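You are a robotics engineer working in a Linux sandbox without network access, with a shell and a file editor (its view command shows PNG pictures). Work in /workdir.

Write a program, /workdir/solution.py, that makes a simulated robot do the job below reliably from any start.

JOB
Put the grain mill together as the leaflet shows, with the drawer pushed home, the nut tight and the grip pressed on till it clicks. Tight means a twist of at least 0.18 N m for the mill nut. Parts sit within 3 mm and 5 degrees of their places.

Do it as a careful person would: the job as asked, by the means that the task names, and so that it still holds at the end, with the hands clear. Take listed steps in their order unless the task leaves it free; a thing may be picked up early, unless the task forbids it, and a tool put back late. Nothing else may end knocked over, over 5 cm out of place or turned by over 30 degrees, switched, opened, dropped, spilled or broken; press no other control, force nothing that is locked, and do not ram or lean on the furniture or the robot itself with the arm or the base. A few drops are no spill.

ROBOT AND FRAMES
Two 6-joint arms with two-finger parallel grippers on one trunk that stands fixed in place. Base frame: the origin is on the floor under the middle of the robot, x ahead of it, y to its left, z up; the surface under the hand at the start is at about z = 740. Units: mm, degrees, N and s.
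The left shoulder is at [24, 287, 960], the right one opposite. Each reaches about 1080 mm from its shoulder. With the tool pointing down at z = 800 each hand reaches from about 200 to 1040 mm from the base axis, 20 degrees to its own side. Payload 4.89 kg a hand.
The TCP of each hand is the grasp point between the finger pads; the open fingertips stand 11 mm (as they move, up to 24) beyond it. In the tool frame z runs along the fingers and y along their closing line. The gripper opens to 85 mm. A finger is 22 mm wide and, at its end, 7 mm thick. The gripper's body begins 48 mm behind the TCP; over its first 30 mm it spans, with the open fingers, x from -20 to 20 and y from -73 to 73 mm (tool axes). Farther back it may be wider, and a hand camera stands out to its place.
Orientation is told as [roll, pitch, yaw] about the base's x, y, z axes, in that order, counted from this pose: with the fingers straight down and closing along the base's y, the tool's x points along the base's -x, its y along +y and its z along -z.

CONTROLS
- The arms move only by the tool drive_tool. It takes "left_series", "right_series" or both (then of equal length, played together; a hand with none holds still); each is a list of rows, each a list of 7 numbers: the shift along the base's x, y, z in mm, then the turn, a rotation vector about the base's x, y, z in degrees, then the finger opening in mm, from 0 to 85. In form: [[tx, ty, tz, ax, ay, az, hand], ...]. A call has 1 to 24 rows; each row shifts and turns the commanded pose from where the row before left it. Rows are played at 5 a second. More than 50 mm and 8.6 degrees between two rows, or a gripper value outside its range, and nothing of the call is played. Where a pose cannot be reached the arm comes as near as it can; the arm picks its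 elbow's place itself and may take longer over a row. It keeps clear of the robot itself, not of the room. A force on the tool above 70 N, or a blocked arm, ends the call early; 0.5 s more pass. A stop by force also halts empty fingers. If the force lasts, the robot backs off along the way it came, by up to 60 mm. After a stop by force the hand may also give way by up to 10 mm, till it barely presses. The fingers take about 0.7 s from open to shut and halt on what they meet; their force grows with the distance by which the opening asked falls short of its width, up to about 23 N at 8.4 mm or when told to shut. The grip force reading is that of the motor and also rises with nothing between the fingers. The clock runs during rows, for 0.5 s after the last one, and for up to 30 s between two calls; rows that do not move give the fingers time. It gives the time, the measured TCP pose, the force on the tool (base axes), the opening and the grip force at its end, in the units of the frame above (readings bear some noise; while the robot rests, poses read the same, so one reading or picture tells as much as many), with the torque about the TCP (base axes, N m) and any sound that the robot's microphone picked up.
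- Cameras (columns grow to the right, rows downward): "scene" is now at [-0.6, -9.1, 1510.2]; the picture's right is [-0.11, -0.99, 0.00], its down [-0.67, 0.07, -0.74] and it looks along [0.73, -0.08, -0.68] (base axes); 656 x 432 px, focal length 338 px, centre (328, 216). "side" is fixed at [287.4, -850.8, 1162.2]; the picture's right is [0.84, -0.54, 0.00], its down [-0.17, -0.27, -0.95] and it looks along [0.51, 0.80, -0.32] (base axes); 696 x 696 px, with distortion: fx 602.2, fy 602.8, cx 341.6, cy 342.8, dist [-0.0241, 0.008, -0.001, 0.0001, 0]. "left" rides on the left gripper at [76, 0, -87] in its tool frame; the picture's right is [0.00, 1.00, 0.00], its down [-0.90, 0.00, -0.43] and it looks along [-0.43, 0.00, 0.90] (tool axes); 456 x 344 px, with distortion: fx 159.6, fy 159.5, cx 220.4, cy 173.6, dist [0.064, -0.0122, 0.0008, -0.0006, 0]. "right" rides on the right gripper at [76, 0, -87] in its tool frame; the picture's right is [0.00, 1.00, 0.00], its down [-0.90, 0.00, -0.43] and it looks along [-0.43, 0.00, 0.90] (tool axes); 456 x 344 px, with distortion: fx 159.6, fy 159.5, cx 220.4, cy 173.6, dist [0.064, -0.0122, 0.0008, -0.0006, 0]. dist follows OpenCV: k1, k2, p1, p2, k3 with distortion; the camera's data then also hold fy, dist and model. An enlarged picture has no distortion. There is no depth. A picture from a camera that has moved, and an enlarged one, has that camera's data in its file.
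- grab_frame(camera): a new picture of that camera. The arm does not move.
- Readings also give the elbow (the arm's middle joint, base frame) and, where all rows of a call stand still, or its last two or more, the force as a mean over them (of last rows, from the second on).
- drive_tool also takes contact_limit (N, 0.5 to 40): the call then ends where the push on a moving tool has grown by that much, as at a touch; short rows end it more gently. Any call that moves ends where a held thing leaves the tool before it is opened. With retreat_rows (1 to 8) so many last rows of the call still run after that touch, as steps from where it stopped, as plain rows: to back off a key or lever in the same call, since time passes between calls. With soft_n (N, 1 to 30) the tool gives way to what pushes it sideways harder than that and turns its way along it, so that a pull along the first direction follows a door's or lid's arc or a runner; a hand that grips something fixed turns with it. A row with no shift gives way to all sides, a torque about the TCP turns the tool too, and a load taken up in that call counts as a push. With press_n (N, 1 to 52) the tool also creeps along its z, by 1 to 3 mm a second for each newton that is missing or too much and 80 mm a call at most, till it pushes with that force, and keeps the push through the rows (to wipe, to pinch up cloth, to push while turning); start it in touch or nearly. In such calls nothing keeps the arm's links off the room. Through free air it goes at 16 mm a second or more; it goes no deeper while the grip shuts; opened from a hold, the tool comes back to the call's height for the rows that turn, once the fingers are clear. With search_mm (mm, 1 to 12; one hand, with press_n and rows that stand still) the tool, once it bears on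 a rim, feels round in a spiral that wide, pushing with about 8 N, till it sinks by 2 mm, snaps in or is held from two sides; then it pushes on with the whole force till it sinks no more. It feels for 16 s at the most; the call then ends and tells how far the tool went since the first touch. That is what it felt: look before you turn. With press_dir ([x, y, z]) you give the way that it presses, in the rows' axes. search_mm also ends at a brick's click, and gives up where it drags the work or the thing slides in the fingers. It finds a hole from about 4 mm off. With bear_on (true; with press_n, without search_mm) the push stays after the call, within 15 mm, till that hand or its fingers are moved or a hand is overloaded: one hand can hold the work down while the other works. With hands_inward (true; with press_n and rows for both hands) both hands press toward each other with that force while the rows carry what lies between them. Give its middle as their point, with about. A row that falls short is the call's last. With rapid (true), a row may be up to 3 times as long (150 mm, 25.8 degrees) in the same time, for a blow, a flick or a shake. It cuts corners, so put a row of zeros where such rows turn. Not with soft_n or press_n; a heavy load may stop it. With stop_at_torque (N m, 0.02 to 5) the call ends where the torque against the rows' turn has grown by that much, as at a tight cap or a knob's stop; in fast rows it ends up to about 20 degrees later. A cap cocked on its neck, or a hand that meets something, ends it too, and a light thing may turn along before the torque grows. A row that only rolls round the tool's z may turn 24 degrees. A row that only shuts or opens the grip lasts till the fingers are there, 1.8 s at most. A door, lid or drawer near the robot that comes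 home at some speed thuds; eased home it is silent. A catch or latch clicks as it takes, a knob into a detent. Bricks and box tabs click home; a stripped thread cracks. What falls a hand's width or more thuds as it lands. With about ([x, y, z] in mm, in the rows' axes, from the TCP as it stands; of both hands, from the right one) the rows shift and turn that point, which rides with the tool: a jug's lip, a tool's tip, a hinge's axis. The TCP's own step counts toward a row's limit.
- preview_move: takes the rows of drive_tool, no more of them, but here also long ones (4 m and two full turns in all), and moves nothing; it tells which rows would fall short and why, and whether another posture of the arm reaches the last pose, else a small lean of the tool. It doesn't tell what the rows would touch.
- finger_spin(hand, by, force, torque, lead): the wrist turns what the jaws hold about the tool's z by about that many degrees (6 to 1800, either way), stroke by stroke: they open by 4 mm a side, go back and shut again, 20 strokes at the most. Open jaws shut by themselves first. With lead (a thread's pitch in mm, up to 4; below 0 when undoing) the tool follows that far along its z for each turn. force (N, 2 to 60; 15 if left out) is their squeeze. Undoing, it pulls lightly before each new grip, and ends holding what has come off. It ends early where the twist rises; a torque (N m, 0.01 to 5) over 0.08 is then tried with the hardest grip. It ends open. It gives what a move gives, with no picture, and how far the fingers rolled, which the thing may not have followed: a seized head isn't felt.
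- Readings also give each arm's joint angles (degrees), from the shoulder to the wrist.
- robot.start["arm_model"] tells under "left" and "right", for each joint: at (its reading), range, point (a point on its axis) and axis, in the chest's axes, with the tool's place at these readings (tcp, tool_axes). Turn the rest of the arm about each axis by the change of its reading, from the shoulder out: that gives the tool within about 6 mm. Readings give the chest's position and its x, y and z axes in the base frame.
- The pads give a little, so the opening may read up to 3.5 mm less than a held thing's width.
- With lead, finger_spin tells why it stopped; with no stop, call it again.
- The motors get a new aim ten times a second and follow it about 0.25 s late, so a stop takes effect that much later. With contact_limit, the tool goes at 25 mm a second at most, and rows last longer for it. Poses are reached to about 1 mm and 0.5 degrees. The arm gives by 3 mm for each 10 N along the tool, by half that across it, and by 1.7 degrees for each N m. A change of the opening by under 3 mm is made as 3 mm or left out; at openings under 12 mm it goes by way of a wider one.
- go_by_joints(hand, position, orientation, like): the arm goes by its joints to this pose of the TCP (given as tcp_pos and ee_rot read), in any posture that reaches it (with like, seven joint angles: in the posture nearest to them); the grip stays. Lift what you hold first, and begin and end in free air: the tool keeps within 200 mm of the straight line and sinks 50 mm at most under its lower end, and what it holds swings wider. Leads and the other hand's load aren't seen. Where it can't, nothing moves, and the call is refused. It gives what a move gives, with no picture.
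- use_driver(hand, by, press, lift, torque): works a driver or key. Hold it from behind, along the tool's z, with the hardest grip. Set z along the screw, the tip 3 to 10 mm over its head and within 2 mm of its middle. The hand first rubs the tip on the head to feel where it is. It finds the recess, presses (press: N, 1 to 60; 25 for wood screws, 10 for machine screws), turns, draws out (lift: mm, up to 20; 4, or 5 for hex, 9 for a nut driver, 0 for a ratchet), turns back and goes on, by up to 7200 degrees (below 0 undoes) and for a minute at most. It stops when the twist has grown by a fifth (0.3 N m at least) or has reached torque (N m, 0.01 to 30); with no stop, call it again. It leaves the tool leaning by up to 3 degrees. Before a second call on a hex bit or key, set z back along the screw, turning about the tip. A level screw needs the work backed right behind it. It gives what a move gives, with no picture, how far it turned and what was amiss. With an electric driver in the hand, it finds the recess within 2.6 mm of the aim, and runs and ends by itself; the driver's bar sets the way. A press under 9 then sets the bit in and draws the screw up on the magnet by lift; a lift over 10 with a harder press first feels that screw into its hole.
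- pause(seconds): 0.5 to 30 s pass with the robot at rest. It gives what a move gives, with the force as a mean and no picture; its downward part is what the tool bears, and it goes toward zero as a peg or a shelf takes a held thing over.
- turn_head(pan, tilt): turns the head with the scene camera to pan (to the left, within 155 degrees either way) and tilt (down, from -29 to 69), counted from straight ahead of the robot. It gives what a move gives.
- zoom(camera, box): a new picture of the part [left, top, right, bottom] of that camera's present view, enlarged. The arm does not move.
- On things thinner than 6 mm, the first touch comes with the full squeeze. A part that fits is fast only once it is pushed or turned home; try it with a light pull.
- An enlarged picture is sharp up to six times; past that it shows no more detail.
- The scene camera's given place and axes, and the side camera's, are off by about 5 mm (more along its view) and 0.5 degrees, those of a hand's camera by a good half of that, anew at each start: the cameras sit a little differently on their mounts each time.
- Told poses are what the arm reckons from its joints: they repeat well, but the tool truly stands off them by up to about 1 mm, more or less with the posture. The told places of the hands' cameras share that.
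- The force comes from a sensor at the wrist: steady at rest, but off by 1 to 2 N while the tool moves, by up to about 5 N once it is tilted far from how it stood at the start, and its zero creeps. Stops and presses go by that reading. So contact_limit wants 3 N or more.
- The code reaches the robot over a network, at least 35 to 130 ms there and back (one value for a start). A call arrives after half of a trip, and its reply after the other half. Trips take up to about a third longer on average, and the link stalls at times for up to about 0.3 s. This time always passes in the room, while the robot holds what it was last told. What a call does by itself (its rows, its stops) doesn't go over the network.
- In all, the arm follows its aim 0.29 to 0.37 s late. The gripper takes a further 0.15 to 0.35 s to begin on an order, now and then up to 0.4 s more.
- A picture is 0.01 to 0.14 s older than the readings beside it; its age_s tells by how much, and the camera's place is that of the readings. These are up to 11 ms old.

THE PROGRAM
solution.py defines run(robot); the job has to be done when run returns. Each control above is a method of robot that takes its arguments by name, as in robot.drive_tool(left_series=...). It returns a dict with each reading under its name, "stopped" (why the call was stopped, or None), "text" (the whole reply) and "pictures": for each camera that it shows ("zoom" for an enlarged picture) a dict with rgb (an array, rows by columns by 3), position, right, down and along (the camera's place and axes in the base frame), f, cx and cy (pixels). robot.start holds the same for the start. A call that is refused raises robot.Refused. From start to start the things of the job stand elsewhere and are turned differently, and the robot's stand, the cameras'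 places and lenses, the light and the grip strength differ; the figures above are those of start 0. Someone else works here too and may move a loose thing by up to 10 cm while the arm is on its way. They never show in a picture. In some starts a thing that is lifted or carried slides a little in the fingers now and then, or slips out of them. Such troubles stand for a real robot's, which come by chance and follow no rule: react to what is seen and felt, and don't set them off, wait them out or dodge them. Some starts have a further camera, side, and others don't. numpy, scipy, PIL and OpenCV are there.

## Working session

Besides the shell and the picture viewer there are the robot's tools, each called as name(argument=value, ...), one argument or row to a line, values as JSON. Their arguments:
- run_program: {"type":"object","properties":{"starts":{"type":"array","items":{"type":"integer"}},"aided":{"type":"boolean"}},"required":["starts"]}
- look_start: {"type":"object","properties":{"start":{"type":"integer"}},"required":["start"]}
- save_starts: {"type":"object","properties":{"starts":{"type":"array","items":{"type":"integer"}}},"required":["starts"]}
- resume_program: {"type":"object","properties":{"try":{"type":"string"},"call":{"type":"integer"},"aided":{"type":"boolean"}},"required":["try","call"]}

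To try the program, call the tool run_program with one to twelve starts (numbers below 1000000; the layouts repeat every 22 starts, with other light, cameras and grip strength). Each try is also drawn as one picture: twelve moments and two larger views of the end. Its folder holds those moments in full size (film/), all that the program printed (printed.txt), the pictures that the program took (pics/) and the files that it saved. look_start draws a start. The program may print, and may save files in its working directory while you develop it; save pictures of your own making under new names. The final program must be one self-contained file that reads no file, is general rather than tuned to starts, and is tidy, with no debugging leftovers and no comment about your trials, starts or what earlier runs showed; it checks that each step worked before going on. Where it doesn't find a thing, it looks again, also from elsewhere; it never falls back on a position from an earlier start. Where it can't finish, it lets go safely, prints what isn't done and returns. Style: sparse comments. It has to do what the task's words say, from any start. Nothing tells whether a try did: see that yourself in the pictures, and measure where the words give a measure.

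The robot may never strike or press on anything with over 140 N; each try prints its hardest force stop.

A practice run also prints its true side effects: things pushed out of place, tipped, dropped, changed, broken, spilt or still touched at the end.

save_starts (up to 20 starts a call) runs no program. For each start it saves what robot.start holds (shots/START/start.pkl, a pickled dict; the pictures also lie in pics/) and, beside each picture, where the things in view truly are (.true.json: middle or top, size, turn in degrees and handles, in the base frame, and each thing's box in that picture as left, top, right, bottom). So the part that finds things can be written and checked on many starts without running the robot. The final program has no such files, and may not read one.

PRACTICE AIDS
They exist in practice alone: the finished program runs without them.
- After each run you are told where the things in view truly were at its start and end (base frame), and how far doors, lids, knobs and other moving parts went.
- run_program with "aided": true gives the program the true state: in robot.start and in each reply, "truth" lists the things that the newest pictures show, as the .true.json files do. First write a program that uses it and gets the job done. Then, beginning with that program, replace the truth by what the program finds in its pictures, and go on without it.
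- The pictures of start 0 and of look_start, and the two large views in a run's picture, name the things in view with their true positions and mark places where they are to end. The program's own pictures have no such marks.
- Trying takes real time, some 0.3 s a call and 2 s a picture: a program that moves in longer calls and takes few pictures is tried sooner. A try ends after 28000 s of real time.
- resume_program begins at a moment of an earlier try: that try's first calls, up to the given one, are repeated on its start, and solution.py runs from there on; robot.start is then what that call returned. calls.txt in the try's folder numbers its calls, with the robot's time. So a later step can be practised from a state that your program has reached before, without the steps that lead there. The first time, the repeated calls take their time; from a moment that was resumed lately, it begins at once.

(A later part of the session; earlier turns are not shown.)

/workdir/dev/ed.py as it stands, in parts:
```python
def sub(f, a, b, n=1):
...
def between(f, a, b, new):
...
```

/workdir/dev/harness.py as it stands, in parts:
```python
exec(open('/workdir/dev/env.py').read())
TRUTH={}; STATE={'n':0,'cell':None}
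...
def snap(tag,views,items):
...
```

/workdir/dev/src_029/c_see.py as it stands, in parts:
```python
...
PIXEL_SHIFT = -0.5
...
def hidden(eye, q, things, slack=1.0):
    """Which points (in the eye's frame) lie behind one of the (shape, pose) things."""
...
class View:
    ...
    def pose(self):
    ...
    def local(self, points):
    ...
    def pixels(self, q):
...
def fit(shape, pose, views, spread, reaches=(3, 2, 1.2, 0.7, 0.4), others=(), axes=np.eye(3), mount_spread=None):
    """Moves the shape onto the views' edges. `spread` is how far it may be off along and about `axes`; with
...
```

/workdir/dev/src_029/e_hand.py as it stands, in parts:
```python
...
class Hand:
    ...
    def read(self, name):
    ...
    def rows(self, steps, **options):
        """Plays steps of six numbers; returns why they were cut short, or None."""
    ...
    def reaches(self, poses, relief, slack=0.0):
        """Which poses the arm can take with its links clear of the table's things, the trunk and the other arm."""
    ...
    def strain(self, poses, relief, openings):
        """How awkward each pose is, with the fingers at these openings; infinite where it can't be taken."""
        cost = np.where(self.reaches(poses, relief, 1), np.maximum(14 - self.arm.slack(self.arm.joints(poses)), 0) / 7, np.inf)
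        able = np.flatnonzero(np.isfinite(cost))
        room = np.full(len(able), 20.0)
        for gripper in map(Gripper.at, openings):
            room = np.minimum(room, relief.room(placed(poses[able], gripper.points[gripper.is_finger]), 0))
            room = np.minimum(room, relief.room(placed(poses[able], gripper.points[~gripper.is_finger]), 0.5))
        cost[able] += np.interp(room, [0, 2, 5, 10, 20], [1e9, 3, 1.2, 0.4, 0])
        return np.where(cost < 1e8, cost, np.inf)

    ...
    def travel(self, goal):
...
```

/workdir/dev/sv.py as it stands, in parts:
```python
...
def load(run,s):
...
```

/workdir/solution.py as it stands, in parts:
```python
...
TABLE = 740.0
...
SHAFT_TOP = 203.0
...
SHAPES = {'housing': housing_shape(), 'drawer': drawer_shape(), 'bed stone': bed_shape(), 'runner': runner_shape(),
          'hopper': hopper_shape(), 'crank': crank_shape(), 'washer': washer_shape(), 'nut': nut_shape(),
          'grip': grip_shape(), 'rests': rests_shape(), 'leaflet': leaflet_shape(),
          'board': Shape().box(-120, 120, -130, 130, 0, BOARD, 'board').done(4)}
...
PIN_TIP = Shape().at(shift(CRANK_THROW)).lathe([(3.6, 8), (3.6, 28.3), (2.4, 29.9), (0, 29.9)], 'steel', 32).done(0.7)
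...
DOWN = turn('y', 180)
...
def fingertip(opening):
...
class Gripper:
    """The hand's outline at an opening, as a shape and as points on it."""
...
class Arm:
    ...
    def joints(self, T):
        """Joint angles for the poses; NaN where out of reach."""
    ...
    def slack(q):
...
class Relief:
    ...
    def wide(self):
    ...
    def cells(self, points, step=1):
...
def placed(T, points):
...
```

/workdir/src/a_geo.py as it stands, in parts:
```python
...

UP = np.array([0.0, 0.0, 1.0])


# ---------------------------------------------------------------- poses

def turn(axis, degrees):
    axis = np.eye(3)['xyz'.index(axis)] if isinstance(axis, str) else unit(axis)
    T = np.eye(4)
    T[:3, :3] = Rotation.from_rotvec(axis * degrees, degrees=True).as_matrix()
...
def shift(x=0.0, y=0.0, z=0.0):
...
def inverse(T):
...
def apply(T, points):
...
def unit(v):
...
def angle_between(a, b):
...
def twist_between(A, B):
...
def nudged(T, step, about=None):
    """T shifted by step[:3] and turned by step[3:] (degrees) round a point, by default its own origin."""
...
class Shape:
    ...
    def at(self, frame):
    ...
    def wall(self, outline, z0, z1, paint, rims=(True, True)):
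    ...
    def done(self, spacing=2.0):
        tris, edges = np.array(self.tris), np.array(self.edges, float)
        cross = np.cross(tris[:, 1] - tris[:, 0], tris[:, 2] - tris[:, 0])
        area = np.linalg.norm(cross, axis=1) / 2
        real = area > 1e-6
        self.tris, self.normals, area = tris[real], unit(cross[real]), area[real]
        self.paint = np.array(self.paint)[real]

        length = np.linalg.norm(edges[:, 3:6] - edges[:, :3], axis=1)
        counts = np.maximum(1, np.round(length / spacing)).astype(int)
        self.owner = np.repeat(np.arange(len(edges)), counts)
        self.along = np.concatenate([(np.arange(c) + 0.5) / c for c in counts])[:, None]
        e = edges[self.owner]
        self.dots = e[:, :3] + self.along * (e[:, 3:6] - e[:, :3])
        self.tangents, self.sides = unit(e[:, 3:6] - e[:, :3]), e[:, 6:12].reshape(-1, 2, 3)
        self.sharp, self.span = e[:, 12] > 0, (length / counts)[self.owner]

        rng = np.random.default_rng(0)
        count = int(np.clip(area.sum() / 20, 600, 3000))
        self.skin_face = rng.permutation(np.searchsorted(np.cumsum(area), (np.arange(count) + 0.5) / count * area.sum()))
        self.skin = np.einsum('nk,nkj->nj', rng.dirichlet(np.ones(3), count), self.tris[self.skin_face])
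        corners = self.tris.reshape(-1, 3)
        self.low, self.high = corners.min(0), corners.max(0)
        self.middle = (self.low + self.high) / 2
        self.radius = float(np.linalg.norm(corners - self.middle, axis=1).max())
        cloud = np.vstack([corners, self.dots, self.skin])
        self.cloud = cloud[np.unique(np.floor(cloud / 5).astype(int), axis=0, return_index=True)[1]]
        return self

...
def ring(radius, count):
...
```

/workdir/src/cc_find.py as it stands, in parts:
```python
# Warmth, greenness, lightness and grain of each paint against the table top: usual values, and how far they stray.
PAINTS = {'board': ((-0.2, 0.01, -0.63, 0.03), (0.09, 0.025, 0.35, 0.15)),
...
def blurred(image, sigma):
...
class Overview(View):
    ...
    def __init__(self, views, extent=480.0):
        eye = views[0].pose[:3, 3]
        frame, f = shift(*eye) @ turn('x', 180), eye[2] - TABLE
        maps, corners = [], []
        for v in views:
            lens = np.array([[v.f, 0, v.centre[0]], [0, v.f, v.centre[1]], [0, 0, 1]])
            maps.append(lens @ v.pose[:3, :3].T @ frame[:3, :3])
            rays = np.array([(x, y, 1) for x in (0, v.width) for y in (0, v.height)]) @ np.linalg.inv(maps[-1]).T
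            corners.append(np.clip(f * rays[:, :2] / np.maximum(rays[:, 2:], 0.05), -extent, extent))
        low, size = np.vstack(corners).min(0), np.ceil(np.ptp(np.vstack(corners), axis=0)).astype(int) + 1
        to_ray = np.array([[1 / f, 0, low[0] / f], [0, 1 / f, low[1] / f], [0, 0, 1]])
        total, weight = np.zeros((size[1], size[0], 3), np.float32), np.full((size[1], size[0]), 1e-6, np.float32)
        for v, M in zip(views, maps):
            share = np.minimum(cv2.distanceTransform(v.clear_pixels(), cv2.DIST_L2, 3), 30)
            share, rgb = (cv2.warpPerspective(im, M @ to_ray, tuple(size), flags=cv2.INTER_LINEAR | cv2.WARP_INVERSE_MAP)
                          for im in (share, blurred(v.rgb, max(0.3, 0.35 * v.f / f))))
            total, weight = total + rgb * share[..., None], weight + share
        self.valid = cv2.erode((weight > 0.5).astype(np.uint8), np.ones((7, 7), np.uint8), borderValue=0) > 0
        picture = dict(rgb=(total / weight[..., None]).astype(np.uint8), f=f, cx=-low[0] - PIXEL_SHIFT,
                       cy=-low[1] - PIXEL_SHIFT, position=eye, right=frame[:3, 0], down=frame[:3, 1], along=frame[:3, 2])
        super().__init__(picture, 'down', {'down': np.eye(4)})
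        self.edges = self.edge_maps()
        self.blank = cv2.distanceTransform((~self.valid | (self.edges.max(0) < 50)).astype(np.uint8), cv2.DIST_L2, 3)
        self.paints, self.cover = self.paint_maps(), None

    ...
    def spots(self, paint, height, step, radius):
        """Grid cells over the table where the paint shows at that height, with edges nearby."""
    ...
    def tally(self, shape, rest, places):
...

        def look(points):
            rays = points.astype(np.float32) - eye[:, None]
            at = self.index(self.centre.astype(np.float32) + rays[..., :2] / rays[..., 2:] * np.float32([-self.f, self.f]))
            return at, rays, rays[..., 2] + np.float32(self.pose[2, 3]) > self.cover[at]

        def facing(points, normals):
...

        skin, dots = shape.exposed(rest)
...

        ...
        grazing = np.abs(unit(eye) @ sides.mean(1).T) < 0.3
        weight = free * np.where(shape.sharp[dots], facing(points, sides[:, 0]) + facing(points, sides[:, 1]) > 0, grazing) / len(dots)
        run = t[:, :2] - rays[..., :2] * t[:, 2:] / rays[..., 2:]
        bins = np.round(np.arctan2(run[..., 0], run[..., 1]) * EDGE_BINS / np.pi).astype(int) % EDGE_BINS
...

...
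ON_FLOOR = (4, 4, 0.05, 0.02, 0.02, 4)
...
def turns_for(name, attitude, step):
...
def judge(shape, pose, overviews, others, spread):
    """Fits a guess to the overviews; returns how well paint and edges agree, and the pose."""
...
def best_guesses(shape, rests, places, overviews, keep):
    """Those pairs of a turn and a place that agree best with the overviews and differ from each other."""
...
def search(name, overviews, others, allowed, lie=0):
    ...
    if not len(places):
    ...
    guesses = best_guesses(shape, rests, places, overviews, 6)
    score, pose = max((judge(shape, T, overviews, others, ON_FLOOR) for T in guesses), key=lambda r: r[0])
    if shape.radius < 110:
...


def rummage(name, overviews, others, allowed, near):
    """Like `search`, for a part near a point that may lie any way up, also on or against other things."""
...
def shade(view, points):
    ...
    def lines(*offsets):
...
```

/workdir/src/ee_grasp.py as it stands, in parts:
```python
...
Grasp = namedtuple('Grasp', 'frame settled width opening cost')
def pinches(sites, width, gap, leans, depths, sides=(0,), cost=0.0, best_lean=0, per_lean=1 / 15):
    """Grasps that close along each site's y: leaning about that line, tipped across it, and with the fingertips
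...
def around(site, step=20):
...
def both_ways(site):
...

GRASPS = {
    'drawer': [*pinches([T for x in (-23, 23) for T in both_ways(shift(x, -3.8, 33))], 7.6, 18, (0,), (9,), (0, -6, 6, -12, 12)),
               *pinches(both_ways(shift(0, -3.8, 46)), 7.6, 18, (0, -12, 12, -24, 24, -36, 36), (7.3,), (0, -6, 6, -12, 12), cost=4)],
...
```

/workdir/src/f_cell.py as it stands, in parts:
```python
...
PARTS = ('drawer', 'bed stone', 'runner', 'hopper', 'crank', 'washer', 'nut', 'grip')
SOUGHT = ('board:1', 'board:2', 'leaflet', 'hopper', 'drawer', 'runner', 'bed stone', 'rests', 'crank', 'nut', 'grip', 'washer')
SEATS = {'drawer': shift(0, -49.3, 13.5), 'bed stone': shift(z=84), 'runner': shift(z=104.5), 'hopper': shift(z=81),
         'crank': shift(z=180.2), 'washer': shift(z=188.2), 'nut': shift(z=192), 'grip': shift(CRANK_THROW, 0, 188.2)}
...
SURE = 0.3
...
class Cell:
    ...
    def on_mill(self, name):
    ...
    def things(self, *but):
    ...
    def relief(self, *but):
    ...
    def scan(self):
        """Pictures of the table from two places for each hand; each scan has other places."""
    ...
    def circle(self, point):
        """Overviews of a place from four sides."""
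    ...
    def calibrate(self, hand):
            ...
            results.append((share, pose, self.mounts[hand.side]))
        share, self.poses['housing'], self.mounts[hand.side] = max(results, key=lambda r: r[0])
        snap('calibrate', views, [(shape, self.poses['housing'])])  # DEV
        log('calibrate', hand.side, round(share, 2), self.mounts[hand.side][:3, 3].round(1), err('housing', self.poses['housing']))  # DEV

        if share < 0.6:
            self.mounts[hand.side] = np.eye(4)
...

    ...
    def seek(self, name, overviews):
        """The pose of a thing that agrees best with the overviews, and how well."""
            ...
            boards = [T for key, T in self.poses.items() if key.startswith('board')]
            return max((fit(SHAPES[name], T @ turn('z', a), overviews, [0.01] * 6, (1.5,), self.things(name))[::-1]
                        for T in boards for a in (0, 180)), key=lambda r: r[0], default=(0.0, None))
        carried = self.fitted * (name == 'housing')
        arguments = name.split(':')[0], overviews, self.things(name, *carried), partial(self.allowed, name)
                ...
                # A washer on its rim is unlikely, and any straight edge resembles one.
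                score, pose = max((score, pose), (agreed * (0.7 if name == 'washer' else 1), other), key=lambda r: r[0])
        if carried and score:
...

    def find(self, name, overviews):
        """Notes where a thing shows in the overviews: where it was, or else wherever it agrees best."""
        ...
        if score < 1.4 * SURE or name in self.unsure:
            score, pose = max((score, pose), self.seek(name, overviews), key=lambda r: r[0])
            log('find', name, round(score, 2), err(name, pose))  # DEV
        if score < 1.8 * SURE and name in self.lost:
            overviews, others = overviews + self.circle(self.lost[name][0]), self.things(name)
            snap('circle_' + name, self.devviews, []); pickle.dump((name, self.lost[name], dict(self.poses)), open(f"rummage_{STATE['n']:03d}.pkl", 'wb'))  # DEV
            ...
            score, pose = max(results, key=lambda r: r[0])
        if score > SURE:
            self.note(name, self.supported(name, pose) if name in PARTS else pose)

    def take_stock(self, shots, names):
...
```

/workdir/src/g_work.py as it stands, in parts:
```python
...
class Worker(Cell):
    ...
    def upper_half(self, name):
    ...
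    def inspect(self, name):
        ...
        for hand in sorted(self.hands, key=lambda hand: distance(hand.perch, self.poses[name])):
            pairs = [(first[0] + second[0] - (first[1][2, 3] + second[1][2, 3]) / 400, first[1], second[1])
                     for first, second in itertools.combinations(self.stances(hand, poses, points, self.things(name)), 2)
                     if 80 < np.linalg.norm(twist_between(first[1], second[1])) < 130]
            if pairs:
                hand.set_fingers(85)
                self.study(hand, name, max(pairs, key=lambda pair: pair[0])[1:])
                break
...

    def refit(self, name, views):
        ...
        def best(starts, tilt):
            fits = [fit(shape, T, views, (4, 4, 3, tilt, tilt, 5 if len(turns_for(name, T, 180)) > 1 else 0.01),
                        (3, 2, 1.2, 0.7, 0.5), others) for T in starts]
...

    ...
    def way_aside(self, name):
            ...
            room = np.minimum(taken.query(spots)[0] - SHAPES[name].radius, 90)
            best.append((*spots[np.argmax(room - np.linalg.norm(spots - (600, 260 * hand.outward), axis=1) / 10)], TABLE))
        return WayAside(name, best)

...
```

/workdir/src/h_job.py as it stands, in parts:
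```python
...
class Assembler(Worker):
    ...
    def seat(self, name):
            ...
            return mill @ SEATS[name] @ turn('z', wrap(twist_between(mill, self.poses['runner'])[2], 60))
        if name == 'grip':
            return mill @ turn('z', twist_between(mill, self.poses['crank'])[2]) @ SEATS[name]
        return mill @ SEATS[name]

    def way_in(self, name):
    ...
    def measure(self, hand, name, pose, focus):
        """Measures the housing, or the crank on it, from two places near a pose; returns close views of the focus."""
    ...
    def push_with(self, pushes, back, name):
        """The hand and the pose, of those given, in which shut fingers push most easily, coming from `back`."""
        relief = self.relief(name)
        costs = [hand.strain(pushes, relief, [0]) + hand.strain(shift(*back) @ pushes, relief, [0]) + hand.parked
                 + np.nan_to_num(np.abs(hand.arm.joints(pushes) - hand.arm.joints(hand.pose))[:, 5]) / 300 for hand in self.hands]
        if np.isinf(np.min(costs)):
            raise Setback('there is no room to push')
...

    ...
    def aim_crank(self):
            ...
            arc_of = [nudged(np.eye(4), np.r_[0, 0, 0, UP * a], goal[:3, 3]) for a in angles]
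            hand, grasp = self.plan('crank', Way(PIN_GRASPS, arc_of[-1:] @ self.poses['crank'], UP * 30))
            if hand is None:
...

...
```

```bash
cd /workdir && grep -n '.\{121,\}' src/*.py | grep -v '# DEV$' | cut -d/ -f2
```

```text
a_geo.py:162:        self.skin_face = rng.permutation(np.searchsorted(np.cumsum(area), (np.arange(count) + 0.5) 
c_see.py:80:        index = index[~hidden(self.pose, q[index], [(shape, pose), *others, *(b for b in self.blockers if b[0] is not shape)])]
cc_find.py:39:            share, rgb = (cv2.warpPerspective(im, M @ to_ray, tuple(size), flags=cv2.INTER_LINEAR | cv2.WARP_INVERSE_MAP)
cc_find.py:44:                       cy=-low[1] - PIXEL_SHIFT, position=eye, right=frame[:3, 0], down=frame[:3, 1], along=frame[:3, 2])
cc_find.py:83:            corners, faces = np.round(self.pixels(self.local(tris))).astype(np.int32), np.full(cover.shape, -1, np.int32)
cc_find.py:106:            at = self.index(self.centre.astype(np.float32) + rays[..., :2] 
cc_find.py:123:        weight = free * np.where(shape.sharp[dots], facing(points, sides[:, 0]) + facing(points, sides[:, 1]) > 0, grazing) 
cc_find.py:214:        places = np.unique(np.vstack([places, np.c_[cells * step, floor.wide[-1][floor.cells(places)]]]).round(1), axis=0)
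cc_find.py:251:    guesses, cube = best_guesses(shape, rests, places, overviews, 24), np.array([*itertools.product((-1, 0, 1), repeat=3)])
cc_find.py:259:    return max(((score * (apply(T, shape.cloud)[:, 2].min() > TABLE - 6), T) for score, T in results), key=lambda r: r[0])
cc_find.py:275:    contrast = sum(shade(v, placed(poses, lines(3.6, 6.1))).mean(1) - shade(v, placed(poses, lines(4.5, 5.2))).mean(1) for v in views)
cc_find.py:285:    around_it = wall([*itertools.product((-5, -4.4, 4.4, 5), (1.5, 2.5, 3.5, 4.5)), *itertools.product(np.linspace(-4, 4, 9), (5.6, 6.2))])
cc_find.py:291:        if facing > 0.3 and view.within(view.pixels(q)).all() and not hidden(view.pose, q, others + view.blockers).any():
cc_find.py:293:            step = np.percentile(shade(view, placed(tries, around_it)), 25, 1) - np.percentile(shade(view, placed(tries, inside)), 75, 1)
e_hand.py:116:        cost = np.where(self.reaches(poses, relief, 1), np.maximum(14 - self.arm.slack(self.arm.joints(poses)), 0) 
e_hand.py:174:            way[:, 2, 3] += 20 * np.argmax([self.reaches(shift(z=rise) @ way, relief, -3) for rise in range(0, 200, 20)], 0)
ee_grasp.py:24:    'drawer': [*pinches([T for x in (-23, 23) for T in both_ways(shift(x, -3.8, 33))], 7.6, 18, (0,), (9,), (0, -6, 6, -12, 12)),
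ee_grasp.py:25:               *pinches(both_ways(shift(0, -3.8, 46)), 7.6, 18, (0, -12, 12, -24, 24, -36, 36), (7.3,), (0, -6, 6, -12, 12), cost=4)],
ee_grasp.py:27:                  for grasp in pinches(around(turn('z', spin) @ shift(z=16), 30), 58, 20, (-40, 43), (8,), cost=cost, best_lean=43)],
ee_grasp.py:29:    'hopper': [*pinches([T for site in both_ways(shift(0, 51, 87)) for T in around(site)], 4.5, 20, (0, -10, 10, -20, 20), (7, 10))],
ee_grasp.py:31:              for grasp in pinches(both_ways(shift(z=4) @ turn('z', spin)), width, 18, range(-30, 31, 10), (1, 3, 6, 9, 11),
ee_grasp.py:36:    'grip': [*pinches(both_ways(shift(z=29)), 30, 18, [a for b in range(30, 100, 8) for a in (b, -b)], (6, 9, 12), best_lean=50)]}
ee_grasp.py:66:        tight.append(Grasp(spin @ g.frame @ off, spin @ g.settled @ off, g.width, min(g.opening, g.width + 8), g.cost + 8))
f_cell.py:4:SOUGHT = ('board:1', 'board:2', 'leaflet', 'hopper', 'drawer', 'runner', 'bed stone', 'rests', 'crank', 'nut', 'grip', 'washer')
f_cell.py:80:                hand.travel(shift(ahead, y * hand.outward, 1075) @ turn('z', spin * hand.outward) @ turn('y', lean) @ DOWN)
f_cell.py:109:        stances = stances[hand.reaches(stances, relief, 8) & (relief.room(placed(stances, Gripper.at(85).points)) >= 20)]
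f_cell.py:175:            results = [self.seek(name, overviews), rummage(name, overviews, others, partial(self.allowed, name), self.lost[name][0])]
f_cell.py:177:                seated = judge(SHAPES[name], shift(z=z) @ self.poses['housing'] @ SEATS[name], overviews, others, (1.5, 1.5, 2, 2, 2, 4))
f_cell.py:207:        self.take_stock(self.scan(), ['housing'] + [name for name in SOUGHT if name not in self.fitted and not self.on_mill(name)])
g_work.py:23:        self.name, self.spots = name, np.array([shift(*spot) @ turn('z', a) for spot in spots for a in range(0, 360, 20)])
g_work.py:55:    return nudged(pose, np.r_[0, 0, 0, unit(np.cross(up, UP)) * angle_between(up, UP)], apply(pose, SHAPES[name].middle))
g_work.py:76:            for poses, shut in ((at, True), (at @ shift(z=-20), False), (at @ shift(z=-45), False), (shift(z=25) @ at, False)):
g_work.py:112:        stances = self.stances(hand, [shift(*offset) @ near for offset in offsets], self.upper_half(name), self.things(name))
g_work.py:119:        poses = [shift(*top + UP * rise) @ turn('z', a) @ DOWN @ shift(10) for a in range(0, 360, 30) for rise in (55, 110, 170)]
g_work.py:122:                     for first, second in itertools.combinations(self.stances(hand, poses, points, self.things(name)), 2)
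g_work.py:162:        facing = [(unit(view.pose[:3, 3] - pose[:3, 3]) @ T[:3, 2], k, view) for k, T in enumerate(twins) for view in views]
g_work.py:184:        """Turns the bed stone's pose so that its x runs along the slot; returns whether a mouth of it showed clearly."""
g_work.py:283:                starts = [tool @ shift(x, 0, z) @ turn('y', a) @ hand.hold @ turn('z', spin) for x, z, a, spin in slides]
g_work.py:316:            spots = np.array([(x, y * hand.outward) for x in max(self.front + 170, 480) + np.arange(0, 200, 20) for y in range(40, 460, 20)])
g_work.py:318:            best.append((*spots[np.argmax(room - np.linalg.norm(spots - (600, 260 * hand.outward), axis=1) 
h_job.py:25:        move, room = max(zip(moves, rooms), key=lambda r: (r[1] >= 5, -r[0][0], r[1], -abs(mill[1, 3] + r[0][1]) - 2 * abs(r[0][1])))
h_job.py:60:        return self.poses['crank'][2, 3] + PIN_TIP.high[2] if name == 'grip' else self.poses['housing'][2, 3] + SHAFT_TOP
h_job.py:81:        poses = [shift(*offset + UP * 12) @ pose for radius in ((75, 90) if small else (40, 75)) for offset in ring(radius, 8)]
h_job.py:114:        views = self.measure(hand, base, shift(*way.back + rise) @ way.ends[k] @ inverse(hand.hold), apply(self.poses[base], focus))
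h_job.py:124:            found, share = fit(tip, self.poses[base], views, (1.5, 1.5, 0.7, 0.01, 0.01, 0.01), (1.2, 0.7, 0.4, 0.25), self.things(base))
h_job.py:197:                 + np.nan_to_num(np.abs(hand.arm.joints(pushes) - hand.arm.joints(hand.pose))[:, 5]) 
h_job.py:236:                hand.rows([np.r_[0, 0, 0, 0, 0, a] for a in [1.5] * 5 + [-1.5] * 10 + [1.5] * 5], press_n=3, press_dir=[0, 0, -1])
h_job.py:289:            self.measure(hand, 'housing', self.poses['nut'] @ grasp.frame @ shift(z=-45), apply(self.poses['nut'], SHAPES['nut'].cloud))
h_job.py:338:        pushes = np.array([end @ shift(z=SHAPES['grip'].high[2]) @ turn('z', a) @ DOWN @ shift(z=-fingertip(0)) for a in range(0, 360, 30)])
```

```bash
cd /workdir && cp -r src dev/src_035 && cat > /tmp/e9.py <<'EOF'
import sys,re; sys.path.insert(0,'/workdir/dev')
from ed import *
f='a_geo.py'
sub(f,"""        self.skin_face = rng.permutation(np.searchsorted(np.cumsum(area), (np.arange(count) + 0.5) / count * area.sum()))
""","""        marks = (np.arange(count) + 0.5) / count * area.sum()
        self.skin_face = rng.permutation(np.searchsorted(np.cumsum(area), marks))
""")
sub(f,"""UP = np.array([0.0, 0.0, 1.0])

""","""UP = np.array([0.0, 0.0, 1.0])


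def best_of(results):
    \"\"\"Of results that begin with a score, the one with the highest.\"\"\"
    return max(results, key=lambda result: result[0])

""")
f='c_see.py'
sub(f,"""        index = index[~hidden(self.pose, q[index], [(shape, pose), *others, *(b for b in self.blockers if b[0] is not shape)])]
""","""        in_front = [(shape, pose), *others, *(blocker for blocker in self.blockers if blocker[0] is not shape)]
        index = index[~hidden(self.pose, q[index], in_front)]
""")
f='cc_find.py'
sub(f,"# Warmth, greenness","# ---------------------------------------------------------------- finding things\n\n# Warmth, greenness")
sub(f,"""            share, rgb = (cv2.warpPerspective(im, M @ to_ray, tuple(size), flags=cv2.INTER_LINEAR | cv2.WARP_INVERSE_MAP)
                          for im in (share, blurred(v.rgb, max(0.3, 0.35 * v.f / f))))
""","""            warp = partial(cv2.warpPerspective, M=M @ to_ray, dsize=tuple(size),
                           flags=cv2.INTER_LINEAR | cv2.WARP_INVERSE_MAP)
            share, rgb = warp(share), warp(blurred(v.rgb, max(0.3, 0.35 * v.f / f)))
""")
sub(f,"""        picture = dict(rgb=(total / weight[..., None]).astype(np.uint8), f=f, cx=-low[0] - PIXEL_SHIFT,
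                       cy=-low[1] - PIXEL_SHIFT, position=eye, right=frame[:3, 0], down=frame[:3, 1], along=frame[:3, 2])
""","""        cx, cy = -low - PIXEL_SHIFT
        picture = dict(rgb=(total / weight[..., None]).astype(np.uint8), f=f, cx=cx, cy=cy, position=eye,
                       right=frame[:3, 0], down=frame[:3, 1], along=frame[:3, 2])
""")
sub(f,"""            corners, faces = np.round(self.pixels(self.local(tris))).astype(np.int32), np.full(cover.shape, -1, np.int32)
""","""            corners = np.round(self.pixels(self.local(tris))).astype(np.int32)
            faces = np.full(cover.shape, -1, np.int32)
""")
sub(f,"""            at = self.index(self.centre.astype(np.float32) + rays[..., :2] / rays[..., 2:] * np.float32([-self.f, self.f]))
""","""            at = self.index(np.float32(self.centre) + rays[..., :2] / rays[..., 2:] * np.float32([-self.f, self.f]))
""")
sub(f,"""        weight = free * np.where(shape.sharp[dots], facing(points, sides[:, 0]) + facing(points, sides[:, 1]) > 0, grazing) / len(dots)
""","""        fronting = facing(points, sides[:, 0]) + facing(points, sides[:, 1]) > 0
        weight = free * np.where(shape.sharp[dots], fronting, grazing) / len(dots)
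""")
sub(f,"""        places = np.unique(np.vstack([places, np.c_[cells * step, floor.wide[-1][floor.cells(places)]]]).round(1), axis=0)
""","""        overhanging = np.c_[cells * step, floor.wide[-1][floor.cells(places)]]
        places = np.unique(np.vstack([places, overhanging]).round(1), axis=0)
""")
sub(f,"max((judge(shape, T, overviews, others, ON_FLOOR) for T in guesses), key=lambda r: r[0])","best_of(judge(shape, T, overviews, others, ON_FLOOR) for T in guesses)")
sub(f,"""    guesses, cube = best_guesses(shape, rests, places, overviews, 24), np.array([*itertools.product((-1, 0, 1), repeat=3)])
""","""    guesses = best_guesses(shape, rests, places, overviews, 24)
    cube = np.array([*itertools.product((-1, 0, 1), repeat=3)])
""")
sub(f,"max(((score * (apply(T, shape.cloud)[:, 2].min() > TABLE - 6), T) for score, T in results), key=lambda r: r[0])","best_of((score * (apply(T, shape.cloud)[:, 2].min() > TABLE - 6), T) for score, T in results)")
sub(f,"""    contrast = sum(shade(v, placed(poses, lines(3.6, 6.1))).mean(1) - shade(v, placed(poses, lines(4.5, 5.2))).mean(1) for v in views)
""","""    lands, furrows = placed(poses, lines(3.6, 6.1)), placed(poses, lines(4.5, 5.2))
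    contrast = sum(shade(view, lands).mean(1) - shade(view, furrows).mean(1) for view in views)
""")
sub(f,"""    around_it = wall([*itertools.product((-5, -4.4, 4.4, 5), (1.5, 2.5, 3.5, 4.5)), *itertools.product(np.linspace(-4, 4, 9), (5.6, 6.2))])
""","""    around_it = wall([*itertools.product((-5, -4.4, 4.4, 5), (1.5, 2.5, 3.5, 4.5)),
                      *itertools.product(np.linspace(-4, 4, 9), (5.6, 6.2))])
    in_front = others + view.blockers
""")
sub(f,"hidden(view.pose, q, others + view.blockers).any()","hidden(view.pose, q, in_front).any()")
sub(f,"""            step = np.percentile(shade(view, placed(tries, around_it)), 25, 1) - np.percentile(shade(view, placed(tries, inside)), 75, 1)
            dark[k % 6], shown[k % 6] = step.max(), facing
""","""            stone = np.percentile(shade(view, placed(tries, around_it)), 25, 1)
            mouth = np.percentile(shade(view, placed(tries, inside)), 75, 1)
            dark[k % 6], shown[k % 6] = (stone - mouth).max(), facing
""")
f='e_hand.py'
sub(f,"""        cost = np.where(self.reaches(poses, relief, 1), np.maximum(14 - self.arm.slack(self.arm.joints(poses)), 0) / 7, np.inf)
""","""        cramped = np.maximum(14 - self.arm.slack(self.arm.joints(poses)), 0) / 7
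        cost = np.where(self.reaches(poses, relief, 1), cramped, np.inf)
""")
sub(f,"""            way[:, 2, 3] += 20 * np.argmax([self.reaches(shift(z=rise) @ way, relief, -3) for rise in range(0, 200, 20)], 0)
""","""            able = [self.reaches(shift(z=rise) @ way, relief, -3) for rise in range(0, 200, 20)]
            way[:, 2, 3] += 20 * np.argmax(able, 0)
""")
f='ee_grasp.py'
between(f,"GRASPS = {\n    'drawer'","PIN_GRASPS","""TIPPED = (0, -6, 6, -12, 12)
GRASPS = {
    'drawer': [*pinches([T for x in (-23, 23) for T in both_ways(shift(x, -3.8, 33))], 7.6, 18, (0,), (9,), TIPPED),
               *pinches(both_ways(shift(0, -3.8, 46)), 7.6, 18, (0, -12, 12, -24, 24, -36, 36), (7.3,), TIPPED, 4)],
    'bed stone': [*pinches(around(turn('z', 15) @ shift(z=16), 30), 58, 20, (-40, 43), (8,), best_lean=43),
                  *pinches(around(shift(z=16), 30), 58, 20, (-40, 43), (8,), cost=1.5, best_lean=43)],
    'runner': [*pinches(around(shift(z=58)), 23.6, 24, (0, -12, 12, -24, 24, -36, 36), (18,))],
    'hopper': [*pinches([T for site in both_ways(shift(0, 51, 87)) for T in around(site)], 4.5, 20,
                        (0, -10, 10, -20, 20), (7, 10))],
    'crank': [grasp for spin, width, cost in ((26, 31, 0), (-26, 31, 0), (0, 33.5, 2))
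              for grasp in pinches(both_ways(shift(z=4) @ turn('z', spin)), width, 18, range(-30, 31, 10),
                                   (1, 3, 6, 9, 11), range(-15, 16, 5), cost)],
    'washer': [*pinches(around(shift(z=1.9), 15), 25.6, 16, (0, -10, 10), (5.5, 8.5)),
               *pinches(around(shift(z=1.9), 15), 25.6, 12, (0, -10, 10), (-1.5, 0.5), (0, -8, 8, -16, 16), cost=3)],
    'nut': [*pinches(around(shift(z=10.6)), 30, 18, (0,), (3, 5, 7, 9))],
    'grip': [*pinches(both_ways(shift(z=29)), 30, 18, [a for b in range(30, 100, 8) for a in (b, -b)], (6, 9, 12),
                      best_lean=50)]}
""")
sub(f,"""        tight.append(Grasp(spin @ g.frame @ off, spin @ g.settled @ off, g.width, min(g.opening, g.width + 8), g.cost + 8))
""","""        opening = min(g.opening, g.width + 8)
        tight.append(Grasp(spin @ g.frame @ off, spin @ g.settled @ off, g.width, opening, g.cost + 8))
""")
f='f_cell.py'
sub(f,"'rests', 'crank', 'nut', 'grip', 'washer')","'rests', 'crank', 'nut', 'grip',\n          'washer')")
sub(f,"""                hand.travel(shift(ahead, y * hand.outward, 1075) @ turn('z', spin * hand.outward) @ turn('y', lean) @ DOWN)
""","""                attitude = turn('z', spin * hand.outward) @ turn('y', lean) @ DOWN
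                hand.travel(shift(ahead, y * hand.outward, 1075) @ attitude)
""")
sub(f,"""        stances = stances[hand.reaches(stances, relief, 8) & (relief.room(placed(stances, Gripper.at(85).points)) >= 20)]
""","""        roomy = relief.room(placed(stances, Gripper.at(85).points)) >= 20
        stances = stances[hand.reaches(stances, relief, 8) & roomy]
""")
sub(f,"= max(results, key=lambda r: r[0])\n        snap('calib","= best_of(results)\n        snap('calib")
sub(f,"""err('housing', self.poses['housing']))  # DEV

""","""err('housing', self.poses['housing']))  # DEV
""")
sub(f,"""            return max((fit(SHAPES[name], T @ turn('z', a), overviews, [0.01] * 6, (1.5,), self.things(name))[::-1]
                        for T in boards for a in (0, 180)), key=lambda r: r[0], default=(0.0, None))
""","""            fits = [fit(SHAPES[name], T @ turn('z', a), overviews, [0.01] * 6, (1.5,), self.things(name))
                    for T in boards for a in (0, 180)]
            return best_of([(0.0, None)] + [(share, pose) for pose, share in fits])
""")
sub(f,"max((score, pose), (agreed * (0.7 if name == 'washer' else 1), other), key=lambda r: r[0])","best_of([(score, pose), (agreed * (0.7 if name == 'washer' else 1), other)])")
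sub(f,"max((score, pose), self.seek(name, overviews), key=lambda r: r[0])","best_of([(score, pose), self.seek(name, overviews)])")
between(f,"            overviews, others = overviews + self.circle","        if score > SURE:","""            score, pose = self.hunt(name, overviews)
""")
sub(f,"""    def find(self, name, overviews):""","""    def hunt(self, name, overviews):
        \"\"\"Like `seek`, with more looks at where a part went missing; it may lie any way up, or on its seat.\"\"\"
        near, others = self.lost[name][0], self.things(name)
        overviews = overviews + self.circle(near)
        snap('circle_' + name, self.devviews, []); pickle.dump((name, self.lost[name], dict(self.poses)), open(f"rummage_{STATE['n']:03d}.pkl", 'wb'))  # DEV
        results = [self.seek(name, overviews), rummage(name, overviews, others, partial(self.allowed, name), near)]
        if PARTS.index(name) == len(self.fitted):
            seats = [shift(z=z) @ self.poses['housing'] @ SEATS[name] for z in (0, 5, 10)]
            seated = [judge(SHAPES[name], T, overviews, others, (1.5, 1.5, 2, 2, 2, 4)) for T in seats]
            results += [(score, pose) for score, pose in seated if score > 1.4 * SURE]
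        for s_, p_ in results: log('rummage', name, round(s_, 2), err(name, p_), p_ is not None and round(angle_between(p_[:3, 2], UP)))  # DEV
        return best_of(results)

    def find(self, name, overviews):""")
sub(f,"""        self.take_stock(self.scan(), ['housing'] + [name for name in SOUGHT if name not in self.fitted and not self.on_mill(name)])""",
"""        loose = [name for name in SOUGHT if name not in self.fitted and not self.on_mill(name)]
        self.take_stock(self.scan(), ['housing'] + loose)""")
f='g_work.py'
sub(f,"""        self.name, self.spots = name, np.array([shift(*spot) @ turn('z', a) for spot in spots for a in range(0, 360, 20)])
""","""        self.name = name
        self.spots = np.array([shift(*spot) @ turn('z', a) for spot in spots for a in range(0, 360, 20)])
""")
sub(f,"""    return nudged(pose, np.r_[0, 0, 0, unit(np.cross(up, UP)) * angle_between(up, UP)], apply(pose, SHAPES[name].middle))
""","""    righting = unit(np.cross(up, UP)) * angle_between(up, UP)
    return nudged(pose, np.r_[0, 0, 0, righting], apply(pose, SHAPES[name].middle))
""")
sub(f,"""            for poses, shut in ((at, True), (at @ shift(z=-20), False), (at @ shift(z=-45), False), (shift(z=25) @ at, False)):
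                able""","""            for poses in (at, at @ shift(z=-20), at @ shift(z=-45), shift(z=25) @ at):
                shut = poses is at
                able""")
sub(f,"""        stances = self.stances(hand, [shift(*offset) @ near for offset in offsets], self.upper_half(name), self.things(name))
""","""        poses = [shift(*offset) @ near for offset in offsets]
        stances = self.stances(hand, poses, self.upper_half(name), self.things(name))
""")
sub(f,"""        poses = [shift(*top + UP * rise) @ turn('z', a) @ DOWN @ shift(10) for a in range(0, 360, 30) for rise in (55, 110, 170)]
""","""        poses = [shift(*top + UP * rise) @ turn('z', a) @ DOWN @ shift(10)
                 for a in range(0, 360, 30) for rise in (55, 110, 170)]
""")
sub(f,"""            pairs = [(first[0] + second[0] - (first[1][2, 3] + second[1][2, 3]) / 400, first[1], second[1])
                     for first, second in itertools.combinations(self.stances(hand, poses, points, self.things(name)), 2)
                     if 80 < np.linalg.norm(twist_between(first[1], second[1])) < 130]
""","""            stances = [(sight - T[2, 3] / 400, T) for sight, T in self.stances(hand, poses, points, self.things(name))]
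            pairs = [(a + b, A, B) for (a, A), (b, B) in itertools.combinations(stances, 2)
                     if 80 < np.linalg.norm(twist_between(A, B)) < 130]
""")
sub(f,"max(pairs, key=lambda pair: pair[0])[1:]","best_of(pairs)[1:]")
sub(f,"""        facing = [(unit(view.pose[:3, 3] - pose[:3, 3]) @ T[:3, 2], k, view) for k, T in enumerate(twins) for view in views]
        _, k, view = max(facing, key=lambda r: r[0])
""","""        _, k, view = best_of((unit(view.pose[:3, 3] - pose[:3, 3]) @ T[:3, 2], k, view)
                             for k, T in enumerate(twins) for view in views)
""")
sub(f,"returns whether a mouth of it showed clearly.","returns whether a mouth of it showed.")
sub(f,"""            fits = [fit(shape, T, views, (4, 4, 3, tilt, tilt, 5 if len(turns_for(name, T, 180)) > 1 else 0.01),""","""            fits = [fit(shape, T, views, (4, 4, 3, tilt, tilt, 5 if len(turns_for(name, T, 180)) > 1 else 0.01),""")
sub(f,"""                starts = [tool @ shift(x, 0, z) @ turn('y', a) @ hand.hold @ turn('z', spin) for x, z, a, spin in slides]
""","""                starts = [tool @ shift(x, 0, z) @ turn('y', a) @ hand.hold @ turn('z', b) for x, z, a, b in slides]
""")
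sub(f,"""            spots = np.array([(x, y * hand.outward) for x in max(self.front + 170, 480) + np.arange(0, 200, 20) for y in range(40, 460, 20)])
""","""            spots = np.array([(max(self.front + 170, 480) + x, y * hand.outward)
                              for x in range(0, 200, 20) for y in range(40, 460, 20)])
""")
sub(f,"""            best.append((*spots[np.argmax(room - np.linalg.norm(spots - (600, 260 * hand.outward), axis=1) / 10)], TABLE))
""","""            remote = np.linalg.norm(spots - (600, 260 * hand.outward), axis=1)
            best.append((*spots[np.argmax(room - remote / 10)], TABLE))
""")
f='h_job.py'
sub(f,"""        move, room = max(zip(moves, rooms), key=lambda r: (r[1] >= 5, -r[0][0], r[1], -abs(mill[1, 3] + r[0][1]) - 2 * abs(r[0][1])))
""","""        _, move, room = best_of(((room >= 5, -move[0], room, -abs(mill[1, 3] + move[1]) - 2 * abs(move[1])), move, room)
                                for move, room in zip(moves, rooms))
""")
sub(f,"""        return self.poses['crank'][2, 3] + PIN_TIP.high[2] if name == 'grip' else self.poses['housing'][2, 3] + SHAFT_TOP
""","""        if name == 'grip':
            return self.poses['crank'][2, 3] + PIN_TIP.high[2]
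        return self.poses['housing'][2, 3] + SHAFT_TOP
""")
sub(f,"""        poses = [shift(*offset + UP * 12) @ pose for radius in ((75, 90) if small else (40, 75)) for offset in ring(radius, 8)]
""","""        radii = (75, 90) if small else (40, 75)
        poses = [shift(*offset + UP * 12) @ pose for radius in radii for offset in ring(radius, 8)]
""")
sub(f,"""        views = self.measure(hand, base, shift(*way.back + rise) @ way.ends[k] @ inverse(hand.hold), apply(self.poses[base], focus))
""","""        before = shift(*way.back + rise) @ way.ends[k] @ inverse(hand.hold)
        views = self.measure(hand, base, before, apply(self.poses[base], focus))
""")
sub(f,"""(1.2, 0.7, 0.4, 0.25), self.things(base))
""","""(1.2, 0.7, 0.4, 0.25),
                               self.things(base))
""")
sub(f,"""        relief = self.relief(name)
        costs = [hand.strain(pushes, relief, [0]) + hand.strain(shift(*back) @ pushes, relief, [0]) + hand.parked
                 + np.nan_to_num(np.abs(hand.arm.joints(pushes) - hand.arm.joints(hand.pose))[:, 5]) / 300 for hand in self.hands]
""","""        relief, costs = self.relief(name), []
        for hand in self.hands:
            roll = np.nan_to_num(np.abs(hand.arm.joints(pushes) - hand.arm.joints(hand.pose))[:, 5])
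            strain = hand.strain(pushes, relief, [0]) + hand.strain(shift(*back) @ pushes, relief, [0])
            costs.append(strain + hand.parked + roll / 300)
""")
sub(f,"""                hand.rows([np.r_[0, 0, 0, 0, 0, a] for a in [1.5] * 5 + [-1.5] * 10 + [1.5] * 5], press_n=3, press_dir=[0, 0, -1])
""","""                wiggle = [np.r_[0, 0, 0, 0, 0, a] for a in [1.5] * 5 + [-1.5] * 10 + [1.5] * 5]
                hand.rows(wiggle, press_n=3, press_dir=[0, 0, -1])
""")
sub(f,"""            self.measure(hand, 'housing', self.poses['nut'] @ grasp.frame @ shift(z=-45), apply(self.poses['nut'], SHAPES['nut'].cloud))
""","""            nut = self.poses['nut']
            self.measure(hand, 'housing', nut @ grasp.frame @ shift(z=-45), apply(nut, SHAPES['nut'].cloud))
""")
sub(f,"""        pushes = np.array([end @ shift(z=SHAPES['grip'].high[2]) @ turn('z', a) @ DOWN @ shift(z=-fingertip(0)) for a in range(0, 360, 30)])
""","""        top = end @ shift(z=SHAPES['grip'].high[2])
        pushes = np.array([top @ turn('z', a) @ DOWN @ shift(z=-fingertip(0)) for a in range(0, 360, 30)])
""")
EOF
python /tmp/e9.py && grep -n '.\{121,\}' src/*.py | grep -v '# DEV$' | cut -c1-170; python build.py && export OMP_NUM_THREADS=1 && python - <<'EOF'
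import importlib.util,glob,numpy as np,pickle
new={}; exec(open('/workdir/solution.py').read(),new)
old={}
for f in sorted(glob.glob('/workdir/dev/src_035/*.py')): exec(open(f).read(),old)
for k in old['GRASPS']:
    a,b=old['GRASPS'][k],new['GRASPS'][k]
    print(k,len(a),len(b),all(np.allclose(x.frame,y.frame) and np.allclose(x.settled,y.settled) and x[2:]==y[2:] for x,y in zip(a,b)))
S=pickle.load(open(sorted(glob.glob('/workdir/runs/035_start54/snap_*_scan.pkl'))[0],'rb'))
res=[]
for ns in (old,new):
    V=[ns['View'](l['pic'],l['hand'],{l['hand']:l['mount']},[(ns['Gripper'].at(l['w']).shape,l['pose'])]) for l in S['views'][:16]]
    O=[ns['Overview'](V[i:i+4]) for i in range(0,16,4)]
    res.append(ns['search']('nut',O,[],lambda p:True)); print(res[-1][0],res[-1][1][:3,3],O[0].rgb.sum())
EOF
```

```text
drawer 90 90 True
bed stone 48 48 True
runner 126 126 True
hopper 360 360 True
crank 1470 1470 True
washer 864 864 True
nut 72 72 True
grip 108 108 True
0.6230308914550208 [ 781.25555581 -269.34084064  740.03984894] 123915910
0.6230308914550208 [ 781.25555581 -269.34084064  740.03984894] 123915910
```

```bash
cd /workdir && ls && wc -l solution.py && head -30 solution.py && python -c "import ast;ast.parse(open('solution.py').read())"
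```

```text
__pycache__
build.py
dev
lib0.py
mont.py
pics
runs
shots
show_truth.py
solution.py
src
start0
2248 solution.py
"""Assembles the grain mill: finds each part by fitting its shape to the hand cameras' pictures, plans a
clear grasp and path, fits the part by sight and touch, and checks it before going on."""
import contextlib
import itertools
from collections import namedtuple
from functools import cached_property, lru_cache, partial

import cv2
import numpy as np
from scipy.ndimage import grey_closing
from scipy.spatial import cKDTree
from scipy.spatial.transform import Rotation

UP = np.array([0.0, 0.0, 1.0])


def best_of(results):
    """Of results that begin with a score, the one with the highest."""
    return max(results, key=lambda result: result[0])


# ---------------------------------------------------------------- poses

def turn(axis, degrees):
    axis = np.eye(3)['xyz'.index(axis)] if isinstance(axis, str) else unit(axis)
    T = np.eye(4)
    T[:3, :3] = Rotation.from_rotvec(axis * degrees, degrees=True).as_matrix()
    return T
```

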